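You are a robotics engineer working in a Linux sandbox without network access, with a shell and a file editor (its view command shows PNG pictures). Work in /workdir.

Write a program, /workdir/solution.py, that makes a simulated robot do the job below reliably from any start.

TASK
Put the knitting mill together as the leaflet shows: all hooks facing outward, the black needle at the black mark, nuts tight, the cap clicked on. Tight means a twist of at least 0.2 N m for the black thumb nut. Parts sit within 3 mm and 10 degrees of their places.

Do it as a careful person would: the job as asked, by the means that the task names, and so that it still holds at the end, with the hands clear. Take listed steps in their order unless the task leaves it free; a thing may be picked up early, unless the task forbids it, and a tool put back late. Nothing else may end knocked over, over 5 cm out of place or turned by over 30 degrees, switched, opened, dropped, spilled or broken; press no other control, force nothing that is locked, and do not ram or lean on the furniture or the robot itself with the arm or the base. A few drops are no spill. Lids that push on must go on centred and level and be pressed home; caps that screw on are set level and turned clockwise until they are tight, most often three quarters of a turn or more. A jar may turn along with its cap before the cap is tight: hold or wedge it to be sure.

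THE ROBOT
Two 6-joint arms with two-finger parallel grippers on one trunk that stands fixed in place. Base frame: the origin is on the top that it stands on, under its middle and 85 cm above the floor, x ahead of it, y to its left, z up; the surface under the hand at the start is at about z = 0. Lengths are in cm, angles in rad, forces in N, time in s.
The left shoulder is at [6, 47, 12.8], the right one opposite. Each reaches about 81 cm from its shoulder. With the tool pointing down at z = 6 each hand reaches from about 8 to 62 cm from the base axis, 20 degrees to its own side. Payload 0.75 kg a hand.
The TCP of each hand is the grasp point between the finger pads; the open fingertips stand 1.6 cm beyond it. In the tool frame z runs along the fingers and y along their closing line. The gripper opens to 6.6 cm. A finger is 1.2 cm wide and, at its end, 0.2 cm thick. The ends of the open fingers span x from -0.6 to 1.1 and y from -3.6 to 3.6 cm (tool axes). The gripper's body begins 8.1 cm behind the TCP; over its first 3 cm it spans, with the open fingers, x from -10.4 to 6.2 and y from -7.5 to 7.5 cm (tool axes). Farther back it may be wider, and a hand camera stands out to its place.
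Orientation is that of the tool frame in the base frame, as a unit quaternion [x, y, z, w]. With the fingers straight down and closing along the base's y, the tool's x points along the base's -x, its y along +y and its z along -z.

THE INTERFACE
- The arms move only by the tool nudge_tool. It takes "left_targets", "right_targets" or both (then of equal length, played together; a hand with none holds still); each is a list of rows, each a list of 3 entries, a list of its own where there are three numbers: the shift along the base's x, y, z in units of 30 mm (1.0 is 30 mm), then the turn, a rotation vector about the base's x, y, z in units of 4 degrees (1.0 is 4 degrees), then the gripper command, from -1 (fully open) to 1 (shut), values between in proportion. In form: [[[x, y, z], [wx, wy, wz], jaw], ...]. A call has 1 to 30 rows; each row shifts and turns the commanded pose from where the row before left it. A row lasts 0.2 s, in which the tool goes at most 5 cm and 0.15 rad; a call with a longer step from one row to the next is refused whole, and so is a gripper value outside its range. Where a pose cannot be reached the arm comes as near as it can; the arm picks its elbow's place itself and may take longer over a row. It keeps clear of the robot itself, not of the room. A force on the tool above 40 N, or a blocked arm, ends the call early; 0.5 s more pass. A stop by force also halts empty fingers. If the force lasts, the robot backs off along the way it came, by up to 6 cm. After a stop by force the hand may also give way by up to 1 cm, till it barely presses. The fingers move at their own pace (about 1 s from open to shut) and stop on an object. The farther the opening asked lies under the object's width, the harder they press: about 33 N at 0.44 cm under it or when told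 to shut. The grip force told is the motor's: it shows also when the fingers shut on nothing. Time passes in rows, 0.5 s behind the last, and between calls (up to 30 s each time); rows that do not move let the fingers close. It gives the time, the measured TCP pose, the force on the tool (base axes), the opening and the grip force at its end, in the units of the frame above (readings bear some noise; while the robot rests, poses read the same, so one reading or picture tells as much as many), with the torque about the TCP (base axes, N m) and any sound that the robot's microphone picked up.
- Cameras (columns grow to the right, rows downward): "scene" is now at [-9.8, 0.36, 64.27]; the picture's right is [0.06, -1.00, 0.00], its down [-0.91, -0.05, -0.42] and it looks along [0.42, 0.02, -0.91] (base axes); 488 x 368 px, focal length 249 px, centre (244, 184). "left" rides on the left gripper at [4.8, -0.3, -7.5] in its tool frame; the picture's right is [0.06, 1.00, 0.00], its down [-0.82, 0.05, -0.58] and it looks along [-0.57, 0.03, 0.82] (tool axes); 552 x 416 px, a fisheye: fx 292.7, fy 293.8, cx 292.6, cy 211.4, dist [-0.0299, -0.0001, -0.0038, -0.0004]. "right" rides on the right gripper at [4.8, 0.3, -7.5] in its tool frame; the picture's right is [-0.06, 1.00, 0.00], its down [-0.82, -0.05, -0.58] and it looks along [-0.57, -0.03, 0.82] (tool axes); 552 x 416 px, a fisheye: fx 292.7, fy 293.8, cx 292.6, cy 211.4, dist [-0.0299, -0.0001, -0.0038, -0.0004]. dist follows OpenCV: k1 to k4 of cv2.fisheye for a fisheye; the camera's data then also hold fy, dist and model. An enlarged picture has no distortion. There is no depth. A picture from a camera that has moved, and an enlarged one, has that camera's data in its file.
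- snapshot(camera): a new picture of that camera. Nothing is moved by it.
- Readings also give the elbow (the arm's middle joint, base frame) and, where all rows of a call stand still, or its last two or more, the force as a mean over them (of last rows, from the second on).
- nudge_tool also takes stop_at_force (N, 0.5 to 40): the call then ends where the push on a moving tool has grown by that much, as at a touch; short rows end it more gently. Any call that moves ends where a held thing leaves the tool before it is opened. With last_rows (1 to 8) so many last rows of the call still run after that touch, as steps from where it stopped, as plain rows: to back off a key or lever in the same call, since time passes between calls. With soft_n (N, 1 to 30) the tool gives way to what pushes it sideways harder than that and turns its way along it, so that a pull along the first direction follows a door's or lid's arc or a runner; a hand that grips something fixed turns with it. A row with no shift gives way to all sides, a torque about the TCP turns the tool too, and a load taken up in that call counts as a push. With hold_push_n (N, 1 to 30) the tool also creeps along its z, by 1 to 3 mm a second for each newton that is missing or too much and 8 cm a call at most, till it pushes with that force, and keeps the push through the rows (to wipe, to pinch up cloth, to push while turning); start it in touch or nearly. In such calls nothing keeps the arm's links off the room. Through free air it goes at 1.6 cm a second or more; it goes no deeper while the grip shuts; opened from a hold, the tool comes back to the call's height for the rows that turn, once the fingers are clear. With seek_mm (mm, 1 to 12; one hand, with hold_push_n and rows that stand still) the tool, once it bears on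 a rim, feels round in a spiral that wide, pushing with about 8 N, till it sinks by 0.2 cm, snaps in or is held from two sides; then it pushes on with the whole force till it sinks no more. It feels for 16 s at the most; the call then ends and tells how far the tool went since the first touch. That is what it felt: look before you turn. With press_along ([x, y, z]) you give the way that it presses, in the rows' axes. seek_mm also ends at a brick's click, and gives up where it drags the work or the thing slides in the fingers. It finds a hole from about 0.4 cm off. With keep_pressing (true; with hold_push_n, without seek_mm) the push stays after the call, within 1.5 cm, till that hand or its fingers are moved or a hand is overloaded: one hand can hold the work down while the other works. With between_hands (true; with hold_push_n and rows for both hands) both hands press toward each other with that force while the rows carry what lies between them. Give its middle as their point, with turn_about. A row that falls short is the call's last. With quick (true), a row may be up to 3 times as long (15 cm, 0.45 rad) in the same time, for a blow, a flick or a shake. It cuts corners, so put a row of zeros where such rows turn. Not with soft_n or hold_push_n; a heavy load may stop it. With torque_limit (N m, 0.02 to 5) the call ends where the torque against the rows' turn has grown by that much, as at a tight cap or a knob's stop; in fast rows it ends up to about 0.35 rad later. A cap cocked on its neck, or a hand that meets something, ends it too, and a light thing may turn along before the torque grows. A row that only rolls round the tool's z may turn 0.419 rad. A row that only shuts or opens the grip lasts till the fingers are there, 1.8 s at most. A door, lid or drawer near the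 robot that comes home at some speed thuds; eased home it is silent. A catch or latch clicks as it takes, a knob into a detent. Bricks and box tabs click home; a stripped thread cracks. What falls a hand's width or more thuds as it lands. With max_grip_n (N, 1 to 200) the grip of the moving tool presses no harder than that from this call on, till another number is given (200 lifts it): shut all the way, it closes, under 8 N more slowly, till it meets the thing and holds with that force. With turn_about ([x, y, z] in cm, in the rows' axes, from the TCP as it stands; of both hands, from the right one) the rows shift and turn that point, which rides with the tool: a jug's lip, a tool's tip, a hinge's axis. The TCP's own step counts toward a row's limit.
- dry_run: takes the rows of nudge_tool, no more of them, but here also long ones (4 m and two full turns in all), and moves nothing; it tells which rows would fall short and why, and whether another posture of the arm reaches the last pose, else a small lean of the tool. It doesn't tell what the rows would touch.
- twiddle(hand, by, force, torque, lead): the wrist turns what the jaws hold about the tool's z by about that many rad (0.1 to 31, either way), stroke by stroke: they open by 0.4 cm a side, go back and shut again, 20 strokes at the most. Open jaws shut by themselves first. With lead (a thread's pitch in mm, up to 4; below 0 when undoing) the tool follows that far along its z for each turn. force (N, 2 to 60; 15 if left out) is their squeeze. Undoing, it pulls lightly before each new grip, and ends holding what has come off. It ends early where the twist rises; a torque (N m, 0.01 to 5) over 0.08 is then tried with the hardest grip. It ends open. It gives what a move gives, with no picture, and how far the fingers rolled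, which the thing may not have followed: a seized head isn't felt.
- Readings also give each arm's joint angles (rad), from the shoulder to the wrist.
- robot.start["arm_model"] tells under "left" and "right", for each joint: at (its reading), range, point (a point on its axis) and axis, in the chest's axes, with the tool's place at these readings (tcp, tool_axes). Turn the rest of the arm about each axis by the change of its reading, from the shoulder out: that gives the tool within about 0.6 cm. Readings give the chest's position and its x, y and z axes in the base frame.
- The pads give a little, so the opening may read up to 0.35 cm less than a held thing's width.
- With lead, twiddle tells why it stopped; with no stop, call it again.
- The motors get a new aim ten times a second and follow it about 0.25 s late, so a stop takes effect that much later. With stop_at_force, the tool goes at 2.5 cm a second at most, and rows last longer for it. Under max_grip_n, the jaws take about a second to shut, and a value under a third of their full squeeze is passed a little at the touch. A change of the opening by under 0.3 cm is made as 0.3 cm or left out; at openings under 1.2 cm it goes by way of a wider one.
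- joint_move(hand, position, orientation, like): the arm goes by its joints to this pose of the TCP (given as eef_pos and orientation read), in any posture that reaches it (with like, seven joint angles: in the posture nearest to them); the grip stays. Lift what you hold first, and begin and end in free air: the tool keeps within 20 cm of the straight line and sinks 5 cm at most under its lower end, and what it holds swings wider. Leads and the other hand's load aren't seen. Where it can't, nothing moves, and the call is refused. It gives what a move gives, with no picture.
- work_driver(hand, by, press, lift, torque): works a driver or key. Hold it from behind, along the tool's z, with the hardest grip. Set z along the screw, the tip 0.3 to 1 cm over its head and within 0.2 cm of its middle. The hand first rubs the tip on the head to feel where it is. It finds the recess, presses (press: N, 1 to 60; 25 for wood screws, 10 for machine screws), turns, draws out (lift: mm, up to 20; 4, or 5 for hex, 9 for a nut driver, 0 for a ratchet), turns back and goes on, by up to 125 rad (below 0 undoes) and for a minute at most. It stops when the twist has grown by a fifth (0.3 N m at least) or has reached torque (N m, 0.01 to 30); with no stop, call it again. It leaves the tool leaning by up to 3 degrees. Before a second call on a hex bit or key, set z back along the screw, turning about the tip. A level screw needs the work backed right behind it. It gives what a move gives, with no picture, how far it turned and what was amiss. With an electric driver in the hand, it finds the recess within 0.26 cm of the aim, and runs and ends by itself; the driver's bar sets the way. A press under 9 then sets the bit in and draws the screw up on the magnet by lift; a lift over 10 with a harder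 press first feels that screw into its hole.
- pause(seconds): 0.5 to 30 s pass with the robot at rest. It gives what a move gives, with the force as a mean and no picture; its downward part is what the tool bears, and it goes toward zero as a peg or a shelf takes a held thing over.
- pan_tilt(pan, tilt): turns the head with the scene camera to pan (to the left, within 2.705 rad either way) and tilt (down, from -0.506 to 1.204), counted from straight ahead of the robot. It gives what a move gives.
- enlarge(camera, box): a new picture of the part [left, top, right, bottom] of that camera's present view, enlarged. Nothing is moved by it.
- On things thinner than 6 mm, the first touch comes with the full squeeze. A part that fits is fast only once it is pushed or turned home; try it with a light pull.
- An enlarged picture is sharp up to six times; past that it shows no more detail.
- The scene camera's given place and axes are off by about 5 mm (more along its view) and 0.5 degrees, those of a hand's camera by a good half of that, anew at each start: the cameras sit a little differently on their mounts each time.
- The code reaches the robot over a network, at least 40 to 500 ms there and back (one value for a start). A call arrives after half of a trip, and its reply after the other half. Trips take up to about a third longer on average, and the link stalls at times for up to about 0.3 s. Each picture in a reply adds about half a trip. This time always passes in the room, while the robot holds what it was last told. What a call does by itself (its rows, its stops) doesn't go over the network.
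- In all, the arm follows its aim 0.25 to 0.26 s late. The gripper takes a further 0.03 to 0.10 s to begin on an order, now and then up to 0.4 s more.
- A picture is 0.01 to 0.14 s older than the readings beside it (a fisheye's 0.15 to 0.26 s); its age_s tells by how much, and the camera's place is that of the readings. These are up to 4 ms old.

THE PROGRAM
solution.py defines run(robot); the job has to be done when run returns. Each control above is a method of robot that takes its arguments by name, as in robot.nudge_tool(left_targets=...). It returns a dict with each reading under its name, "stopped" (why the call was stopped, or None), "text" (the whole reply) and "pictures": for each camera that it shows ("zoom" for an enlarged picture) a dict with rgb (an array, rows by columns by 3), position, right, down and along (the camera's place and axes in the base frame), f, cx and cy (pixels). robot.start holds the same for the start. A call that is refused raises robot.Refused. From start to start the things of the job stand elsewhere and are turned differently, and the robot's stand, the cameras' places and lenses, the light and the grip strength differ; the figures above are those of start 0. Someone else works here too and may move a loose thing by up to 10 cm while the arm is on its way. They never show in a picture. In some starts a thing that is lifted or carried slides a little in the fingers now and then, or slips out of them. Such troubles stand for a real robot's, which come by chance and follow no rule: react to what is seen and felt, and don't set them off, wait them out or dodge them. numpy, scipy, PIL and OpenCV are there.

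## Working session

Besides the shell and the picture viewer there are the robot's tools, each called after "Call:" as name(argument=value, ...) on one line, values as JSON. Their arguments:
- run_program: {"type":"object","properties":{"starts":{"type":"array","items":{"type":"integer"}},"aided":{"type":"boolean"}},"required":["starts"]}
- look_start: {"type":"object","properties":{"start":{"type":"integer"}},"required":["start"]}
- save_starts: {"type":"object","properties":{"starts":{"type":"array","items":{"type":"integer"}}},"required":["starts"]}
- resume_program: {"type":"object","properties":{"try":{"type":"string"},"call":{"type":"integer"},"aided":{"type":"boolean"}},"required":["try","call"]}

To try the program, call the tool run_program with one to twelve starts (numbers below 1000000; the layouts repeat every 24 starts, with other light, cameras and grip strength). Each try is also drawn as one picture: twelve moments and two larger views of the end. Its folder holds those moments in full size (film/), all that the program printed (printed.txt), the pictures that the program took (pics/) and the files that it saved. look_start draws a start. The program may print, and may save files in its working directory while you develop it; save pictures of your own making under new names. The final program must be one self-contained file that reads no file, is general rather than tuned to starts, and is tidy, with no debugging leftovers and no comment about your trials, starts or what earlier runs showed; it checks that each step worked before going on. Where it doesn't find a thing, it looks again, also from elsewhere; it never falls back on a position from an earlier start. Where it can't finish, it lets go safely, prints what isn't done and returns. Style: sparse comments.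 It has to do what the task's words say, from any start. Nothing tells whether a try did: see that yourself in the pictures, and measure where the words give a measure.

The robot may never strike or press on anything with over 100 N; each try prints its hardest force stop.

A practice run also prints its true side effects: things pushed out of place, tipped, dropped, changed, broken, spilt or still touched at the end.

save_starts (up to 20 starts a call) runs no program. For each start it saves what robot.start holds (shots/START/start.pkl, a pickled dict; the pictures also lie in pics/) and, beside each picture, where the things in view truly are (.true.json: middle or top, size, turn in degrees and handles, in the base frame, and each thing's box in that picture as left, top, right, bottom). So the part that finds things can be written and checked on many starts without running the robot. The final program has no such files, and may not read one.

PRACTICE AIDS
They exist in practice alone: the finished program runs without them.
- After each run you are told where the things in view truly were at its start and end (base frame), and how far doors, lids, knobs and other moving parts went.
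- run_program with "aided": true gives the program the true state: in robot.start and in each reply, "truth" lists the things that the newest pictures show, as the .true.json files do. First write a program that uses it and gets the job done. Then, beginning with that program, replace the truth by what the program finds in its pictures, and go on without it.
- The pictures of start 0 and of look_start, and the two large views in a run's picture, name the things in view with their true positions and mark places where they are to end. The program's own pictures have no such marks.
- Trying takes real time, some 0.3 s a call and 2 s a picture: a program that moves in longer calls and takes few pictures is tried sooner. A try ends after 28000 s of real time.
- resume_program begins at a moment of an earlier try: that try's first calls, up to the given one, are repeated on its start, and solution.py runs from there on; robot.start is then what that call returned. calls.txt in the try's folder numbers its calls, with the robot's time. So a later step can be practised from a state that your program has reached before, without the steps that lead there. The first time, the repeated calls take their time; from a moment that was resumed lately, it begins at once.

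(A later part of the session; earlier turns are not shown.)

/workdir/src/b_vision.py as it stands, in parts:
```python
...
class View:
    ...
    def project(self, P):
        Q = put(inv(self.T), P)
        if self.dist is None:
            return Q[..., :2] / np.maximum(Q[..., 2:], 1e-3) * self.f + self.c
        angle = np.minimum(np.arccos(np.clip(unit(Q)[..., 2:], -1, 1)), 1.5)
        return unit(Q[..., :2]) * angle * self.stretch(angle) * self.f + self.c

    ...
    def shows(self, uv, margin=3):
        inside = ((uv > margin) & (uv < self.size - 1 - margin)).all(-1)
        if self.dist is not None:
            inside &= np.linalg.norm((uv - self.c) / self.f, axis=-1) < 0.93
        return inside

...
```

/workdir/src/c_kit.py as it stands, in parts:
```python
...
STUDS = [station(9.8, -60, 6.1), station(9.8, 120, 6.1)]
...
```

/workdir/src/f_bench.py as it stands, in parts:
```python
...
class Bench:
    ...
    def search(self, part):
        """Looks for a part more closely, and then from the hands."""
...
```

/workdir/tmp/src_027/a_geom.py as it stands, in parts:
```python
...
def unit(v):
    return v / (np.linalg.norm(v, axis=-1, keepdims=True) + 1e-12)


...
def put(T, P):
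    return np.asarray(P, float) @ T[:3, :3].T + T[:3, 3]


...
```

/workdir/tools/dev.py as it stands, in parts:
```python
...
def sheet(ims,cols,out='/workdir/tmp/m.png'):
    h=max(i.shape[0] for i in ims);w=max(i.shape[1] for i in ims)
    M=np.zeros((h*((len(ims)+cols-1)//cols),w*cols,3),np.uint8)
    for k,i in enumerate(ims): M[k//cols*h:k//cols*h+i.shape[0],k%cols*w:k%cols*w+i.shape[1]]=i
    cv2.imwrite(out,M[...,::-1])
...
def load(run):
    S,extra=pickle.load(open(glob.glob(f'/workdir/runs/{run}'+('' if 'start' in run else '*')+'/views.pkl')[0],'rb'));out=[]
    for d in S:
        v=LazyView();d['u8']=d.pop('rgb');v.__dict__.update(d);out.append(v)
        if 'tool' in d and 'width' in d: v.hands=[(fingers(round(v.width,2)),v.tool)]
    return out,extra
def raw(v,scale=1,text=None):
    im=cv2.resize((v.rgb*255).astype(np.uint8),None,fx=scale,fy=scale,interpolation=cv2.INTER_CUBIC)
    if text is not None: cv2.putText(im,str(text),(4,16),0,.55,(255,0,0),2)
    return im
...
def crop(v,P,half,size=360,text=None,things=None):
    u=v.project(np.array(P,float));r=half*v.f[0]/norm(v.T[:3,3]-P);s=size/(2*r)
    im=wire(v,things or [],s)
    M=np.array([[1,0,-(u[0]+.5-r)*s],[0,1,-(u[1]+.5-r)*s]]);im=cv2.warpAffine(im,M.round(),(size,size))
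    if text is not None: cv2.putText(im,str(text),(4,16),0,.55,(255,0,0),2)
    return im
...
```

```bash
cd /workdir; cat > tmp/v1.py <<'E'
exec(open('tools/dev.py').read())
V,ex=load('030_start11')
ims=[raw(V[i],1,str(i)+' '+V[i].tag) for i in (29,32,33,34)]
ims=[cv2.resize(i,(720,543)) for i in ims]
sheet(ims,2)
E
python3 tmp/v1.py; grep -h -A8 'teal clamp ring right\|teal clamp ring left' runs/0{27,29,30}_start*/log.txt | grep -c lower; for d in runs/0{27,29,30}_start*; do echo $d; awk '/^== 0/{f=1} /^== 2/{f=0} f' $d/log.txt | grep -E 'lower|check|^==' | cut -c1-120; done | head -220
```

```text
0
runs/027_start1
== 0 yellow gear ring left cost 0.41 t 99.0 call 49  yaw/lean [(10, 5), (-10, 0)]
   lower 4.60 [ 0.3 -1.2 47.2 -0.2  0.1 -0. ] [7.9, -14.0, 0.0] []
   lower 4.25 [-1.1 -0.7 42.9 -0.2 -0.1  0. ] [1.9, -2.3, 3.5] []
   lower 3.95 [-0.6 -0.5 40.7 -0.3 -0.2 -0.1] [0.2, -1.6, 4.2] []
  check 0.71 0.35 0.91 [ 0.8 -0.6  1.7  0.1 -0.9  0. ]
== 1 teal clamp ring right cost 0.54 t 131.2 call 71  yaw/lean [(130, 0), (120, 0)]
   lower 2.95 [ 0.8 -0.3 30.  -0.1 -0.  -0.2] [0.1, 1.7, 4.1] []
   lower 1.85 [ 0.2 -0.  18.9 -0.1  0.1  0.1] [0.0, 1.9, 4.6] []
   lower 0.75 [ 0.1 -0.1  8.  -0.1  0.1  0.1] [1.5, 2.8, 3.3] []
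   lower 0.00 [-0.4 -0.5  1.1 -0.   0.1  0.1] [0.7, 1.6, 4.4] []
   lower -0.30 [-0.3 -0.3 -0.5  0.1  0.1  0. ] [0.9, 2.4, 9.8] []
  check 0.69 0.32 0.87 [-0.5 -0.2  0.   0.5 -0.6  0.2]
runs/027_start3
== 0 yellow gear ring left cost 0.33 t 115.8 call 49  yaw/lean [(-30, 0), (-10, 0)]
   lower 4.60 [-0.1 -1.3 47.7 -0.3  0.   0.2] [2.6, -2.9, 4.0] []
   lower 4.25 [-0.  -0.3 42.1 -0.1 -0.1 -0.1] [-1.3, 2.9, 0.6] []
   lower 3.95 [ 0.3 -0.  39.2 -0.1  0.1 -0.1] [-0.5, 0.2, 2.3] []
  check 0.74 0.46 0.88 [ 0.3  0.8  0.8  0.1 -0.3 -0.2]
== 1 teal clamp ring right cost 0.53 t 149.3 call 68  yaw/lean [(130, 0), (120, 0)]
   lower 2.95 [-1.4  1.6 30.2  0.  -0.1  0. ] [1.1, 1.6, 4.6] []
   lower 1.85 [ 0.2  1.  19.1 -0.  -0.2  0.2] [0.1, 1.8, 4.2] []
   lower 0.75 [ 0.2  0.6  7.8  0.  -0.2  0.1] [0.4, 1.8, 4.7] []
   lower 0.00 [ 0.3  1.   0.4 -0.1 -0.1  0. ] [0.9, 0.8, 4.8] []
   lower -0.30 [ 0.3  1.  -1.2  0.1 -0.2  0. ] [1.4, 4.4, 12.3] []
  check 0.80 0.45 0.95 [-0.4  0.7 -0.3 -0.1 -0.4  0.3]
runs/027_start4
== 0 yellow gear ring left cost 0.25 t 102.6 call 49  yaw/lean [(-50, 0), (-130, 0)]
   lower 4.60 [-0.3  0.3 46.1 -0.  -0.1 -0.2] [1.4, -2.6, 4.2] []
   lower 4.25 [-0.2  0.4 42.5  0.2 -0.   0.1] [0.0, -0.4, 2.5] []
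   lower 3.95 [-0.3 -0.  40.7  0.2 -0.   0. ] [-1.9, 0.4, 4.1] []
  check 0.71 0.41 0.84 [-0.5 -0.4  0.3 -0.   0.3 -0.8]
== 1 teal clamp ring right cost 0.63 t 130.9 call 67  yaw/lean [(130, 0), (120, 0)]
   lower 2.95 [ 1.1  0.3 30.7  0.2 -0.2 -0.3] [0.5, 1.4, 4.8] []
   lower 1.85 [ 0.5  0.  19.2  0.1 -0.1  0.1] [0.7, -0.4, 4.6] []
   lower 0.75 [ 0.6 -0.2  8.1  0.1 -0.1 -0.2] [1.3, -1.0, 4.7] []
   lower 0.00 [ 0.   0.4  0.2 -0.   0.   0.1] [1.8, 1.7, 4.1] []
   lower -0.30 [ 0.2  1.1 -1.1  0.1  0.   0.1] [1.9, 0.4, 8.6] []
  check 0.83 0.51 0.94 [-0.6  1.7 -0.5  0.1 -0.3  0.4]
runs/027_start5
== 0 yellow gear ring left cost 0.35 t 106.2 call 49  yaw/lean [(-30, 7), (-130, 0)]
   lower 4.60 [ 0.1  0.5 46.2 -0.  -0.1  0.5] [0.9, -0.8, 4.0] []
   lower 4.25 [ 0.5  0.5 42.4  0.1 -0.1 -0.1] [0.4, -1.1, 3.8] []
   lower 3.95 [ 0.2  0.6 40.8  0.1  0.   0.4] [-0.5, -0.4, 6.5] []
  check 0.67 0.28 0.90 [ 0.2 -0.4  2.3 -0.7  2.   0.3]
== 1 teal clamp ring right cost 0.61 t 136.5 call 68  yaw/lean [(130, 0), (120, 0)]
   lower 2.95 [ 0.1  0.6 29.9 -0.  -0.1  0.1] [1.8, 2.3, 4.1] []
   lower 1.85 [ 0.5  0.6 18.7 -0.1  0.2  0. ] [-0.4, 2.7, 4.2] []
   lower 0.75 [ 0.5  1.1  9.2  0.2 -0.   0. ] [1.4, 1.5, 5.3] []
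   lower 0.00 [ 0.4  1.3  8.3  0.3 -0.1  0.1] [1.5, 2.7, 18.9] []
   lower 2.95 [-0.   0.  29.9  0.1 -0.1  0. ] [2.0, 2.7, 5.4] []
   lower 1.85 [-0.1 -0.1 18.6  0.1 -0.1  0. ] [1.4, 2.1, 3.6] []
   lower 0.75 [ 0.1  0.3  7.7  0.2 -0.2 -0.1] [1.9, 3.4, 4.3] []
   lower 0.00 [0.2 0.  0.9 0.2 0.1 0.1] [0.4, 4.0, 5.1] []
   lower -0.30 [ 0.5  0.5 -0.8  0.2  0.   0.1] [1.4, 2.8, 5.0] []
  check 0.73 0.32 0.94 [-0.3  0.  -0.9 -0.   0.1  0.1]
runs/027_start6
== 0 yellow gear ring left cost 0.34 t 125.3 call 50  yaw/lean [(-30, 5), (-130, 0)]
   lower 4.60 [-0.4  0.6 45.4 -0.1 -0.1  0.1] [-0.2, -3.0, 4.6] []
   lower 4.25 [ 0.2 -0.7 42.1 -0.2  0.   0.1] [-0.4, 1.2, 1.6] []
   lower 3.95 [-0.9 -0.5 39.1 -0.1  0.1 -0.3] [1.6, -3.6, 8.6] []
  check 0.74 0.44 0.91 [-0.3  1.2  4.2 -0.2 -0.7 -0.5]
== 1 teal clamp ring right cost 0.64 t 159.3 call 68  yaw/lean [(130, 1), (120, 0)]
   lower 2.95 [ 0.   0.1 28.2 -0.2 -0.1 -0.1] [2.8, 3.3, 5.0] []
   lower 1.85 [-0.4  0.2 18.6 -0.2 -0.  -0.1] [0.7, 3.6, 4.8] []
   lower 0.75 [ 0.   0.8  8.2  0.  -0.  -0.1] [-0.3, 4.3, 4.3] []
   lower 0.00 [-0.7  0.3  0.7 -0.  -0.   0.1] [0.1, 1.8, 5.2] []
   lower -0.30 [-0.4  1.3 -1.1  0.2  0.  -0. ] [1.0, 3.3, 4.6] []
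  check 0.76 0.42 0.90 [-0.5  1.4 -0.9 -0.  -0.3 -0.1]
runs/027_start7
== 0 yellow gear ring left cost 0.40 t 110.4 call 49  yaw/lean [(-50, 6), (-130, 0)]
== 0 yellow gear ring left cost 0.35 t 135.2 call 73  yaw/lean [(-30, 1), (-10, 0)]
   lower 4.60 [ 0.2  0.7 46.8  0.2 -0.   0.1] [1.2, -2.6, 5.7] []
   lower 4.25 [-0.1  0.6 42.5 -0.2  0.2 -0. ] [0.9, -3.3, 4.3] []
   lower 3.95 [ 0.4  0.1 40.5 -0.3  0.  -0.1] [0.6, -1.6, 4.6] []
  check 0.72 0.39 0.86 [0.3 1.6 4.1 4.1 1.2 1.2]
== 1 teal clamp ring right cost 0.56 t 173.6 call 91  yaw/lean [(130, 1), (120, 0)]
   lower 2.95 [ 0.4  1.2 29.5  0.2 -0.2 -0.1] [0.8, 2.7, 5.4] []
   lower 1.85 [ 0.2  0.3 17.8  0.1 -0.2 -0. ] [-0.7, 0.5, 4.6] []
   lower 0.75 [ 0.5  0.7  8.5  0.1 -0.1 -0. ] [0.3, 1.7, 5.3] []
   lower 0.00 [-0.2 -0.1 -0.1  0.1 -0.  -0.1] [-2.2, -2.5, 4.1] []
   lower -0.30 [ 0.5  0.8 -1.5  0.3 -0.1 -0. ] [1.2, 5.7, 12.9] []
  check 0.70 0.31 0.90 [-0.4  1.  -0.1 -0.  -0.   0. ]
runs/027_start8
== 0 yellow gear ring left cost 0.35 t 106.8 call 54  yaw/lean [(-30, 5), (-130, 0)]
   lower 4.60 [ 0.1  0.2 45.6 -0.2 -0.1 -0. ] [1.0, -2.6, 4.6] []
   lower 4.25 [ 0.4 -0.  42.7 -0.2 -0.1 -0. ] [0.5, -3.4, 5.0] []
   lower 3.95 [-0.1  0.4 40.7 -0.2 -0.  -0. ] [-0.2, -2.9, 5.2] []
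  check 0.69 0.30 0.89 [-1.2  0.9  3.5  5.2  1.8  0.8]
== 1 teal clamp ring right cost 0.60 t 137.9 call 74  yaw/lean [(130, 1), (120, 0)]
   lower 2.95 [ 0.  -0.5 30.2  0.2  0.  -0. ] [-0.7, 1.1, 4.7] []
   lower 1.85 [-0.4 -0.  19.6  0.4 -0.  -0. ] [1.7, 2.3, 4.3] []
   lower 0.75 [ 0.3  1.6  8.6  0.3  0.  -0. ] [1.0, 2.6, 3.9] []
   lower 0.00 [0.2 1.7 1.5 0.3 0.1 0. ] [1.3, 2.7, 4.9] []
   lower -0.30 [ 0.1  2.  -0.9  0.3  0.1  0.1] [1.9, 1.3, 5.6] []
  check 0.76 0.40 0.92 [-1.   1.9 -1.1  0.   0.4  0.3]
runs/027_start9
== 0 yellow gear ring left cost 0.28 t 108.6 call 49  yaw/lean [(-30, 6), (-130, 0)]
   lower 4.60 [ 0.3  0.8 46.2 -0.1 -0.1 -0.1] [-0.4, 0.4, 2.7] []
   lower 4.25 [ 0.7 -0.5 43.3 -0.1 -0.1 -0.1] [0.8, -2.4, 3.7] []
   lower 3.95 [ 0.6 -0.5 41.6 -0.1 -0.1 -0.1] [2.1, -3.9, 11.0] []
  check 0.64 0.23 0.93 [-1.   0.3  2.5  0.2  2.5 -0.8]
== 1 teal clamp ring right cost 0.63 t 139.8 call 68  yaw/lean [(130, 0), (120, 0)]
   lower 2.95 [-0.1 -0.5 29.8  0.1 -0.1  0.2] [1.1, 2.8, 4.9] []
   lower 1.85 [-0.  -0.3 18.   0.1 -0.   0.1] [2.3, 2.5, 4.3] []
   lower 0.75 [ 0.3  0.6  7.8  0.1 -0.   0.1] [1.1, 1.8, 4.6] []
   lower 0.00 [ 0.1  0.2  0.4 -0.   0.   0.2] [1.4, 1.8, 4.2] []
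   lower -0.30 [ 0.1  0.4 -0.9  0.2 -0.1  0.1] [1.4, 2.0, 9.7] []
  check 0.74 0.35 0.93 [-0.7  0.4  0.   0.2 -1.1  0.4]
runs/029_start4
runs/029_start7
runs/030_start11
== 0 yellow gear ring left cost 0.31 t 113.4 call 50  yaw/lean [(-50, 0), (-131, 0)]
   lower 4.60 [-0.4  0.7 46.4 -0.1 -0.1  0. ] [-0.1, -2.2, 4.7] []
   lower 4.25 [-0.3  0.8 41.6  0.2  0.2  0.1] [-1.3, 1.1, 5.3] []
   lower 3.95 [-0.9  1.1 40.6  0.2  0.  -0. ] [-0.5, 0.5, 8.9] []
  check 0.76 0.46 0.90 [-1.4 -0.2  1.1 -0.6  0.6 -1.5]
== 1 teal clamp ring right cost 0.61 t 144.0 call 69  yaw/lean [(129, 0), (119, 0)]
== 1 teal clamp ring right cost 0.61 t 158.6 call 72  yaw/lean [(129, 0), (119, 0)]
   lower 2.95 [ 1.1  0.4 30.1 -0.  -0.  -0.1] [0.3, 0.6, 4.1] []
   lower 1.85 [-0.   0.1 18.2  0.  -0.1  0.1] [-1.0, -2.4, 3.3] []
   lower 0.75 [ 0.3  1.   8.2  0.  -0.1  0.2] [-0.4, 1.3, 5.8] []
   lower 0.00 [ 0.4  1.3  7.6  0.6 -0.3  0.1] [1.4, 3.0, 18.0] []
   lower 1.70 [ 1.7  0.8 22.3  0.4 -0.6  0.2] [0.1, -10.1, 31.6] []
   lower 0.60 [ 1.6  1.2 13.6  0.5 -0.6  0.5] [-2.2, -1.9, 2.1] ['stopped in row 6 (right hand): the force on the tool p
   lower 0.00 [ 3.1  1.9 11.   0.8 -0.7 -0.5] [-3.5, -1.1, -1.1] ['stopped in row 4 (right hand): the force on the tool 
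   lower -0.30 [ 2.9  2.  10.8  0.8 -0.8 -0.4] [-2.8, -2.0, 2.8] ['stopped in row 4 (right hand): the force on the tool 
== 1 teal clamp ring right cost 0.52 t 247.5 call 149  yaw/lean [(127, 0), (126, 0)]
== 1 teal clamp ring right cost 0.60 t 259.7 call 152  yaw/lean [(127, 3), (126, 0)]
   lower 2.95 [ 0.3  0.3 29.7  0.1 -0.   0.1] [-0.6, 0.1, 4.7] []
   lower 1.85 [ 0.  -0.  18.3  0.   0.2 -0.1] [-0.4, -0.1, 4.9] []
   lower 0.75 [-0.4  0.2  8.1  0.2  0.1  0. ] [0.6, 0.0, 7.2] []
   lower 0.00 [-0.5  0.5  0.3  0.3  0.2 -0.1] [1.5, 0.7, 4.8] []
   lower -0.30 [-0.2  0.6 -1.3  0.3  0.1 -0.1] [0.0, -0.4, 13.8] []
  check 0.75 0.35 0.95 [-0.4  0.4 -0.4  0.4 -0.5 -0. ]
runs/030_start12
== 0 yellow gear ring left cost 0.40 t 117.9 call 50  yaw/lean [(-10, 6), (-10, 0)]
   lower 4.60 [ 0.9  0.9 45.   0.1 -0.   0.2] [1.1, -3.1, 4.4] []
   lower 4.25 [-0.1  0.5 41.6  0.   0.1 -0. ] [1.3, -1.0, 3.4] []
   lower 3.95 [ 1.   1.4 38.5  0.2 -0.3 -0. ] [1.7, -0.1, 5.4] []
  check 0.70 0.38 0.84 [-0.6  1.6  3.3  5.9  1.9 -0.7]
== 1 teal clamp ring right cost 0.58 t 149.9 call 68  yaw/lean [(130, 1), (120, 0)]
   lower 2.95 [-0.3  0.8 29.   0.1  0.1  0. ] [0.1, 0.8, 2.9] []
   lower 1.85 [-0.8  0.6 18.9  0.1 -0.1  0. ] [1.5, 2.5, 4.5] []
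   lower 0.75 [ 0.  -0.2  8.5  0.1 -0.1 -0.1] [1.0, 2.3, 4.3] []
   lower 0.00 [ 0.1 -0.2  1.2 -0.  -0.1 -0.1] [0.2, 1.8, 4.4] []
   lower -0.30 [ 0.2  0.6 -1.1  0.1 -0.  -0.1] [-0.2, 0.4, 4.8] []
  check 0.81 0.47 0.94 [-0.9  1.3 -0.6 -0.2 -0.1  0. ]
runs/030_start13
== 0 yellow gear ring left cost 0.27 t 116.5 call 48  yaw/lean [(-30, 1), (-10, 0)]
== 0 yellow gear ring left cost 0.29 t 139.7 call 71  yaw/lean [(-30, 1), (-9, 0)]
   lower 4.60 [-0.5 -0.3 46.4 -0.1  0.2 -0.2] [-1.0, -0.2, 2.6] []
   lower 4.25 [ 0.4 -0.6 43.9 -0.1 -0.1 -0.2] [0.8, -1.5, 3.5] []
   lower 3.95 [-0.5 -0.3 40.9  0.  -0.  -0.2] [-0.4, 1.9, 2.7] []
  check 0.69 0.36 0.87 [-0.7  0.6  1.5  0.5  0.3  0.1]
== 1 teal clamp ring right cost 0.54 t 189.6 call 93  yaw/lean [(130, 1), (121, 0)]
   lower 2.95 [ 0.5  0.9 30.8  0.3 -0.1  0. ] [2.2, 2.3, 4.9] []
   lower 1.85 [ 0.1  1.1 19.9  0.3 -0.1  0. ] [1.8, 2.5, 5.3] []
   lower 0.75 [-0.1  1.   9.2  0.2 -0.1  0. ] [1.0, 3.7, 4.6] []
   lower 0.00 [ 0.5  0.1  0.6  0.2 -0.1  0.1] [1.0, 2.5, 4.9] []
   lower -0.30 [ 0.6  0.3 -0.   0.3 -0.   0.1] [0.9, -0.1, 9.7] []
  check 0.69 0.27 0.92 [ 0.2  0.4  0.5 -0.2  0.3  0.2]
runs/030_start15
== 0 yellow gear ring left cost 0.29 t 106.8 call 50  yaw/lean [(-30, 1), (-10, 0)]
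   lower 4.60 [-0.2  0.1 45.8 -0.1 -0.  -0. ] [1.4, -0.6, 4.5] []
   lower 4.25 [-0.1 -0.5 42.8 -0.2 -0.1 -0.1] [0.5, -1.9, 5.0] []
   lower 3.95 [ 0.4 -0.1 39.6 -0.2 -0.1 -0. ] [-0.1, -2.7, 4.4] []
  check 0.58 0.19 0.87 [ 0.2  0.7  3.7  1.4  2.1 -1. ]
== 1 teal clamp ring right cost 0.59 t 134.9 call 68  yaw/lean [(130, 1), (120, 0)]
   lower 2.95 [-0.2  0.3 29.3 -0.1  0.1  0.1] [0.6, 1.3, 4.7] []
   lower 1.85 [-0.3 -0.4 17.8 -0.2  0.2  0.1] [-0.8, 0.5, 4.2] []
   lower 0.75 [-0.   0.4  7.8 -0.1  0.1  0.1] [1.8, 2.5, 4.4] []
   lower 0.00 [-0.1  0.4  0.5 -0.1  0.1  0.1] [1.9, 2.1, 5.0] []
   lower -0.30 [ 0.1  0.6 -0.7 -0.   0.1  0.1] [0.5, 1.0, 9.2] []
  check 0.68 0.28 0.89 [-0.1  0.3 -0.2 -0.1 -0.1  0.1]
runs/030_start16
== 0 yellow gear ring left cost 0.27 t 107.1 call 49  yaw/lean [(-50, 0), (-130, 0)]
   lower 4.60 [-0.1  0.3 43.8  0.3 -0.1  0.2] [-1.2, 5.8, -0.2] []
   lower 4.25 [-0.3 -0.2 43.2  0.1  0.2  0. ] [2.4, -13.8, -0.6] []
   lower 3.95 [-0.   0.2 41.1  0.   0.  -0. ] [-0.9, -3.9, 10.0] []
  check 0.76 0.44 0.93 [-0.9 -0.7  2.8 -1.7  1.1 -1.6]
== 1 teal clamp ring right cost 0.62 t 136.4 call 68  yaw/lean [(130, 0), (120, 0)]
   lower 2.95 [ 0.9  1.3 31.9  0.4 -0.   0.1] [0.5, 2.0, 4.8] []
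   lower 1.85 [ 1.1  0.6 20.2  0.5 -0.2 -0.2] [1.0, 1.3, 5.4] []
   lower 0.75 [-0.   0.7  8.6  0.1  0.   0.2] [-0.3, -0.6, 3.9] []
   lower 0.00 [ 0.2  1.3  1.6  0.3 -0.2 -0.2] [0.4, 1.0, 4.4] []
   lower -0.30 [ 0.2  1.4 -0.4  0.5 -0.2 -0.1] [1.0, 3.0, 9.3] []
  check 0.81 0.48 0.95 [-0.8  1.5 -0.6  0.1  0.1  0.2]
runs/030_start17
== 0 yellow gear ring left cost 0.30 t 113.6 call 49  yaw/lean [(-30, 1), (-10, 0)]
   lower 4.60 [ 0.5  0.3 46.1 -0.2  0.   0.2] [-3.5, 5.0, 1.6] []
   lower 4.25 [ 0.5 -0.  44.  -0.2  0.   0.2] [1.6, -0.9, 4.6] []
   lower 3.95 [ 0.5  0.2 40.8 -0.1  0.  -0. ] [-0.3, -1.9, 5.8] []
  check 0.66 0.27 0.88 [ 0.  -0.8  7.  -0.6 -0.5  0.9]
== 1 teal clamp ring right cost 0.56 t 151.4 call 72  yaw/lean [(130, 1), (120, 0)]
   lower 2.95 [ 0.9  1.3 29.2 -0.1 -0.1  0. ] [0.0, 1.3, 4.7] []
   lower 1.85 [-0.1  1.4 19.1  0.   0.   0.3] [0.9, 2.7, 4.9] []
   lower 0.75 [ 0.4  0.2  7.2  0.2 -0.2 -0.1] [1.1, 3.8, 4.5] []
   lower 0.00 [-0.2 -0.   0.8 -0.1  0.1  0.3] [0.9, 2.1, 4.8] []
   lower -0.30 [ 0.3  0.9 -1.1  0.1 -0.2  0.2] [6.0, 8.2, 14.8] []
  check 0.73 0.32 0.93 [-0.4  0.5  0.2 -0.2 -0.4  0.2]
runs/030_start18
== 0 yellow gear ring left cost 0.28 t 112.4 call 51  yaw/lean [(-50, 0), (-130, 0)]
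   lower 4.60 [-0.1  1.4 45.3  0.1  0.1  0.1] [-0.8, -1.8, 4.7] []
   lower 4.25 [-0.5  0.9 41.8  0.1  0.2 -0.2] [0.4, -2.6, 4.1] []
   lower 3.95 [-0.8  0.9 38.2  0.2  0.1 -0.1] [1.1, -1.4, 5.5] []
  check 0.46 0.09 0.91 [ 0.2 -1.1 50.5  2.   3.  -0.2]
== 1 teal clamp ring right cost 0.58 t 146.4 call 72  yaw/lean [(130, 0), (120, 0)]
   lower 2.95 [ 0.   1.1 31.   0.2 -0.2 -0.3] [1.6, 1.9, 4.5] []
   lower 1.85 [-0.8 -0.2 19.2  0.1 -0.   0.2] [-0.6, 0.0, 3.8] []
   lower 0.75 [ 0.   1.2  8.5  0.1 -0.   0.1] [0.7, 2.4, 3.9] []
   lower 0.00 [ 0.   0.5  1.  -0.   0.   0. ] [0.7, 1.8, 3.8] []
   lower -0.30 [ 0.1  1.1 -0.6  0.2 -0.  -0. ] [1.0, 1.4, 4.9] []
  check 0.69 0.36 0.84 [-0.9  1.  -0.6 -0.4  0.3  0.2]
runs/030_start19
== 0 yellow gear ring left cost 0.45 t 104.8 call 50  yaw/lean [(-30, 6), (-130, 0)]
   lower 4.60 [ 0.  -0.1 45.9  0.1  0.3  0.2] [-0.4, -1.3, 4.1] []
   lower 4.25 [ 0.2 -0.1 42.6  0.1  0.1 -0. ] [1.4, -1.9, 3.8] []
   lower 3.95 [-0.7 -0.5 40.4  0.1  0.1 -0.1] [-0.6, -1.6, 7.6] []
  check 0.78 0.47 0.92 [-0.8 -0.7  2.9 -1.6  0.5 -0.9]
```

View /workdir/tmp/m.png

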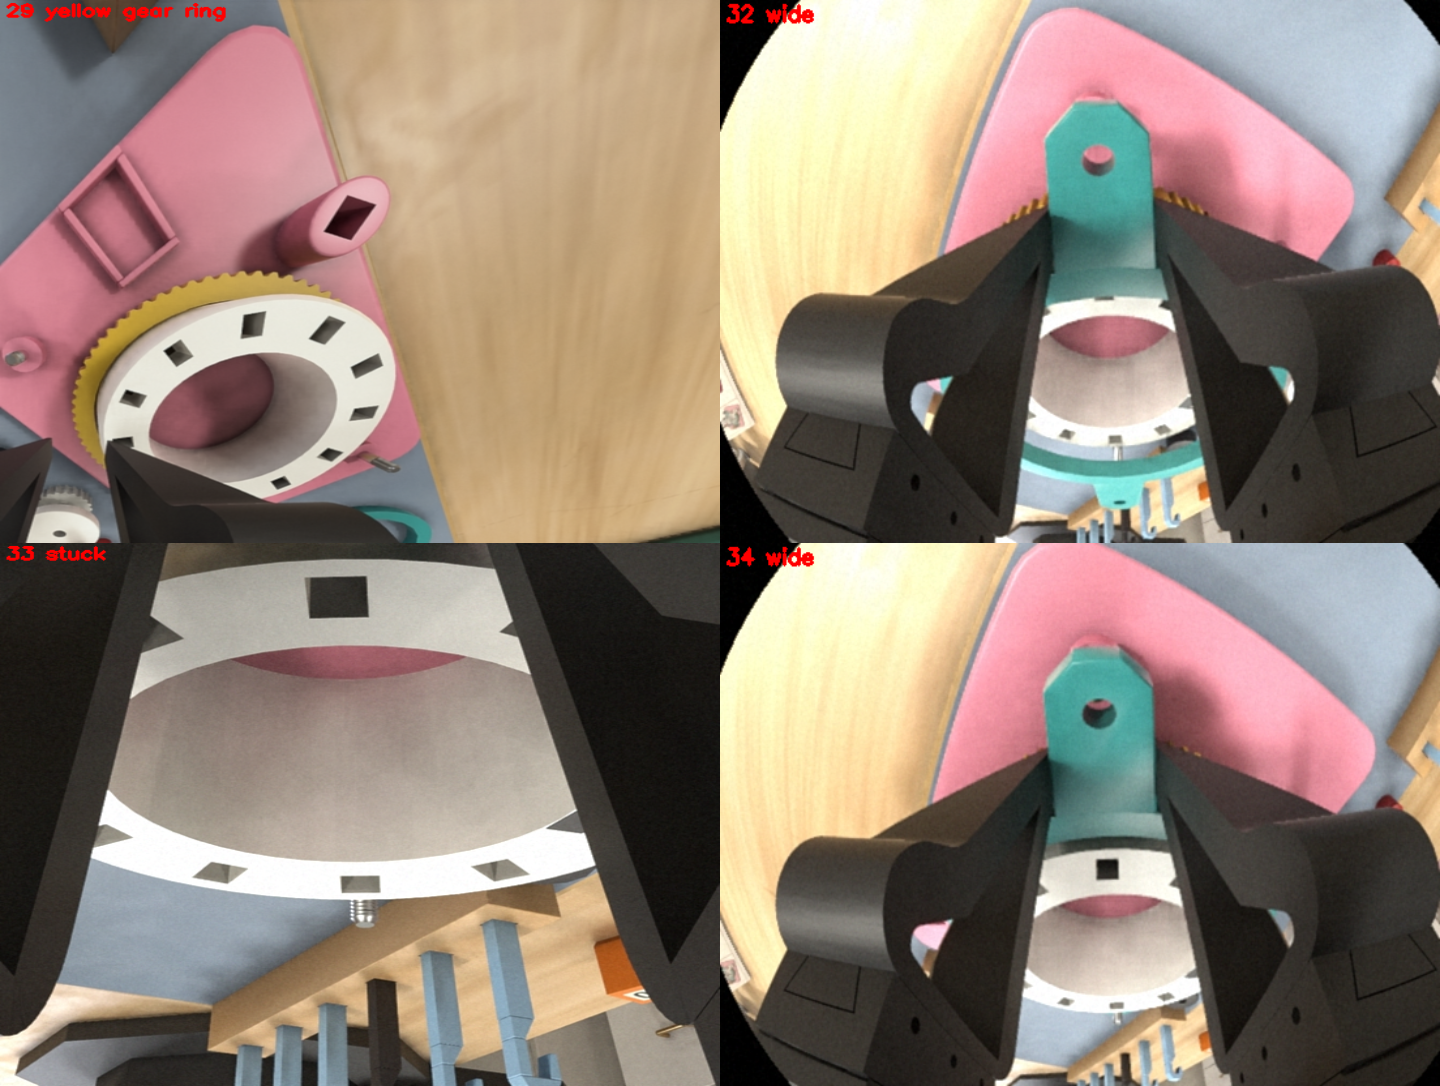

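```bash
cd /workdir; sed -n 70,96p runs/030_start11/calls.txt | cut -c1-200; cat exp/e26.py; ls runs/030_start11; grep -n "met something" -B12 runs/030_start28/log.txt | cut -c1-400 | head -60
```

```text
70 151.6 s nudge_tool
71 158.6 s nudge_tool
72 158.8 s enlarge
73 161.7 s nudge_tool
74 161.9 s enlarge
75 163.7 s nudge_tool
76 165.2 s nudge_tool
77 166.7 s nudge_tool
78 167.8 s nudge_tool
79 169.7 s nudge_tool
80 173.4 s nudge_tool
81 173.6 s snapshot
82 175.7 s nudge_tool
83 177.0 s nudge_tool
84 178.3 s nudge_tool
85 179.6 s nudge_tool
86 181.0 s nudge_tool
87 182.7 s nudge_tool
88 184.4 s nudge_tool
89 185.9 s nudge_tool
90 186.1 s enlarge
91 188.7 s nudge_tool
92 188.9 s snapshot
93 194.2 s nudge_tool
94 195.5 s nudge_tool
95 196.8 s nudge_tool
96 198.1 s nudge_tool
def body(B,robot):
    B.take_stock()
    B.assemble()
    say('DONE',len(B.open_seats()),'t',robot.t,'calls',robot.n)
    B.scene();B.scene(B.mill[:3,3]+4*Z,4)
run=guarded(body,'/workdir/runs/025_start2/ck668.pkl')
calls.txt
ck121.pkl
ck152.pkl
ck173.pkl
ck268.pkl
ck333.pkl
ck349.pkl
ck363.pkl
ck378.pkl
ck393.pkl
ck408.pkl
ck50.pkl
ck69.pkl
ck72.pkl
ck92.pkl
film
film.png
lag.pkl
log.txt
pics
printed.txt
solution.py
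views.pkl
686-  meets robot
687-  meets robot
688-  meets robot
689-  meets robot
690-  meets robot
691-  meets robot
692-  meets robot
693-  meets robot
694-  meets robot
695-== 18 orange row counter left cost 3.85 t 1208.8 call 782 staged yaw/lean [(-115, 1), (-90, 0)]
696-   [113 orange row counter]
697-  inspect 0.85 0.60 0.89 [ 0.1  1.4 -0.6 -2.4  1.4 -0.5]
698:!! the left hand met something on its way down t 1231.5 call 786 [['left hand out of reach, approached as far as the arm can: row 2 (row 2: the arm would meet'], []]
--
737-  meets robot
738-  meets robot
739-  meets robot
740-  meets robot
741-  meets robot
742-  meets robot
743-  meets robot
744-  meets robot
745-  meets robot
746-== 18 orange row counter left cost 3.85 t 1242.3 call 811 staged yaw/lean [(-116, 1), (-90, 0)]
747-   [121 orange row counter]
748-  inspect 0.83 0.59 0.87 [ 0.3  1.4 -0.3 -2.1  1.2 -0.1]
749:!! the left hand met something on its way down t 1265.1 call 814 [['left hand out of reach, approached as far as the arm can: row 3 (row 3: the arm would meet'], []]
--
788-  meets robot
789-  meets robot
790-  meets robot
791-  meets robot
792-  meets robot
793-  meets robot
794-  meets robot
795-  meets robot
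796-  meets robot
797-== 18 orange row counter left cost 3.85 t 1275.5 call 839 staged yaw/lean [(-116, 1), (-90, 0)]
798-   [129 orange row counter]
799-  inspect 0.84 0.59 0.90 [-0.   1.6 -0.5 -2.1  1.4 -0.2]
800:!! the left hand met something on its way down t 1298.7 call 842 [['left hand out of reach, approached as far as the arm can: row 3 (row 3: the arm would meet'], []]
--
839-  meets robot
840-  meets robot
841-  meets robot
842-  meets robot
843-  meets robot
844-  meets robot
845-  meets robot
846-  meets robot
847-  meets robot
848-== 18 orange row counter left cost 3.85 t 1309.6 call 867 staged yaw/lean [(-116, 1), (-90, 0)]
849-   [137 orange row counter]
850-  inspect 0.83 0.59 0.87 [ 0.2  1.7 -0.5 -2.1  1.4 -0.1]
851:!! the left hand met something on its way down t 1334.0 call 870 [['left hand out of reach, approached as far as the arm can: row 3 (row 3: the arm would meet'], []]
--
891-  meets robot
892-  meets robot
893-  meets robot
894-  meets robot
```

```bash
cd /workdir; cat > tmp/v1.py <<'E'
exec(open('tools/dev.py').read())
V,ex=load('030_start11')
mill=V[28].mill
ims=[]
for i in range(13,30):
    for T in STUDS:
        P=put(mill@T,[0,0,-1.5]);u=V[i].project(P)
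        d=unit(P-V[i].T[:3,3])
        if V[i].shows(u[None],20)[0] and abs(d[2])<0.85: ims.append(crop(V[i],P,2.6,300,'%d %.2f'%(i,d[2])))
print(len(ims));sheet(ims[:15],5)
E
python3 tmp/v1.py
```

```text
21
```

View /workdir/tmp/m.png

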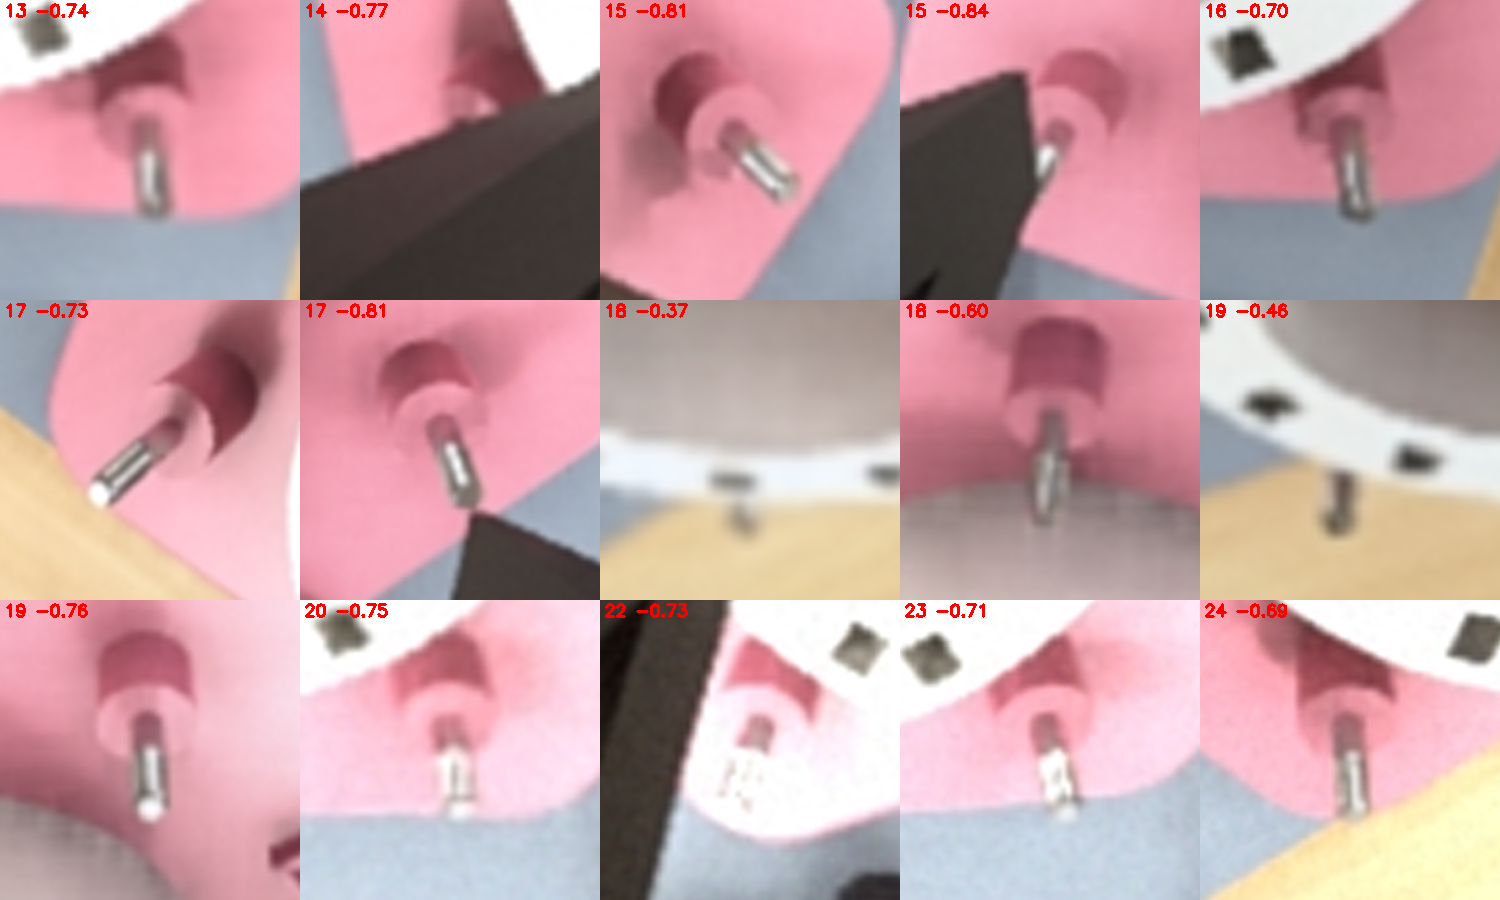

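```bash
cd /workdir; cat > tmp/stall.py <<'E'
import glob,re,sys
for f in sorted(glob.glob('runs/02[5-9]_start*/log.txt')+glob.glob('runs/03*_start*/log.txt')):
    cur=None;last=[];
    for l in open(f):
        if l.startswith('=='): cur=' '.join(l.split()[1:6]);last=[]
        if l.strip().startswith('lower'): last.append(l)
        if 'stuck]' in l:
            m=re.search(r'lower (\S+) \[(.*?)\] \[(.*?)\]',last[-1])
            print(f.split('/')[1],cur[:28],'| h',m[1],'at',m[2].split()[:3],'F',m[3],len(last));last=[]
E
python3 tmp/stall.py; sed -n 150,215p runs/030_start28/log.txt | cut -c1-150 | grep -v fine | head -5; grep -n "twist\|^== [23] " runs/030_start28/log.txt
```

```text
026_start2 19 green yarn guide left | h 0.65 at ['0.', '-2.1', '21.5'] F -1.9, 5.7, 16.1 2
027_start1 13 blue needle left cost | h 1.15 at ['1.5', '-5.6', '25.'] F 1.0, -3.8, 16.1 2
027_start5 1 teal clamp ring right | h 0.00 at ['0.4', '1.3', '8.3'] F 1.5, 2.7, 18.9 4
027_start7 12 blue needle left cost | h 1.15 at ['2.8', '-4.2', '24.5'] F 4.6, -7.5, 22.7 2
027_start7 13 blue needle left cost | h 1.15 at ['1.7', '-3.5', '24.2'] F 3.7, -8.7, 23.9 2
027_start7 17 red cap right cost | h 0.30 at ['-0.', '2.', '7.9'] F 2.8, 7.0, 18.5 2
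027_start7 17 red cap right cost | h 0.30 at ['1.7', '1.3', '8.9'] F 3.0, 1.3, 16.0 2
027_start7 17 red cap right cost | h 0.30 at ['0.7', '0.2', '8.5'] F -0.2, -1.2, 14.5 2
027_start7 17 red cap right cost | h 0.30 at ['0.5', '1.7', '9.3'] F 1.0, 5.5, 19.5 2
027_start7 17 red cap right cost | h 0.30 at ['0.2', '1.4', '9.7'] F 1.4, 2.7, 18.8 2
027_start7 17 red cap right cost | h 0.30 at ['1.2', '2.9', '9.1'] F 2.7, 6.9, 19.1 2
027_start7 17 red cap right cost | h 0.30 at ['0.9', '2.', '9.7'] F 2.2, 7.7, 18.9 2
027_start8 3 black thumb nut left | h 0.55 at ['0.6', '-0.8', '10.8'] F 2.3, -4.2, 18.7 2
027_start8 3 black thumb nut left | h 0.55 at ['-0.', '-1.', '11.'] F 1.5, -4.7, 18.5 2
027_start8 3 black thumb nut left | h 0.55 at ['0.5', '-1.2', '10.7'] F 0.8, -4.0, 18.6 2
027_start8 3 black thumb nut left | h 0.55 at ['0.3', '-0.5', '10.7'] F 2.0, -2.9, 17.8 2
027_start8 3 black thumb nut left | h 0.55 at ['0.2', '-1.2', '11.1'] F 0.6, -5.4, 15.3 2
027_start8 5 blue needle right cost | h 1.15 at ['2.1', '4.2', '23.6'] F 3.9, 6.6, 20.4 2
027_start8 18 orange row counter left | h 0.00 at ['1.4', '-2.', '7.5'] F 2.6, -3.2, 19.5 2
029_start7 17 red cap right cost | h 0.00 at ['1.1', '-0.5', '6.9'] F 0.1, 0.4, 6.9 3
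030_start11 1 teal clamp ring right | h 0.00 at ['0.4', '1.3', '7.6'] F 1.4, 3.0, 18.0 4
030_start12 9 blue needle right cost | h 1.15 at ['0.3', '3.6', '25.'] F 1.2, 4.1, 19.2 2
030_start13 3 black thumb nut left | h 0.55 at ['0.2', '0.5', '10.8'] F 1.4, 0.0, 13.7 2
030_start16 4 black needle left cost | h 1.15 at ['0.3', '-3.4', '25.4'] F 2.4, -11.2, 23.6 2
030_start16 4 black needle left cost | h 1.15 at ['0.6', '-4.2', '25.7'] F 3.9, -9.8, 24.5 2
030_start16 4 black needle left cost | h 1.15 at ['0.4', '-2.4', '24.7'] F 1.7, -9.2, 21.9 2
030_start18 13 blue needle left cost | h 1.15 at ['1.1', '-4.', '24.7'] F -2.0, 2.8, 16.7 2
030_start18 13 blue needle left cost | h 1.15 at ['0.7', '-3.6', '24.8'] F 2.6, -6.6, 25.0 2
030_start18 13 blue needle left cost | h 1.15 at ['1.', '-4.3', '25.'] F 1.2, -6.2, 24.2 2
030_start19 1 teal clamp ring right | h -0.30 at ['0.4', '1.6', '8.1'] F 1.4, 3.4, 19.7 5
030_start31 9 blue needle right cost | h 1.15 at ['1.4', '1.2', '23.'] F 5.1, 9.2, 20.8 2
    sink 0.0 [[0.0, 0.1, -3.0]] [-0.1 -0.   0. ]
     roll 37.9 q6 0.058 lag 0.000 [-0.   0.3 -3.3] [-1.6, -3.5, -0.2] -0.14 2.58 ['stopped in row 23 (right hand): the torque grew by the amount asked
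   [39 black thumb nut]
  centre 0.30 0.33 0.26 [-1.6 -1.8  0.  -0.6 -0.6 -0.5] [ 0.4 -0.3]
    sink 0.3 [[-0.1, 2.8, 8.0]] [ 0.5  0.  -0.4]
108:== 2 black thumb nut right cost 0.52 t 178.8 call 97  yaw/lean [(75, 0), (75, 0)]
165:  twist 0.30 drag 0.03
170:== 3 black thumb nut left cost 0.03 t 335.2 call 189  yaw/lean [(-75, 0), (-76, 0)]
241:  twist 0.21 drag 0.02
276:  twist 0.23 drag 0.02
313:  twist 0.23 drag 0.02
348:  twist 0.29 drag 0.02
```

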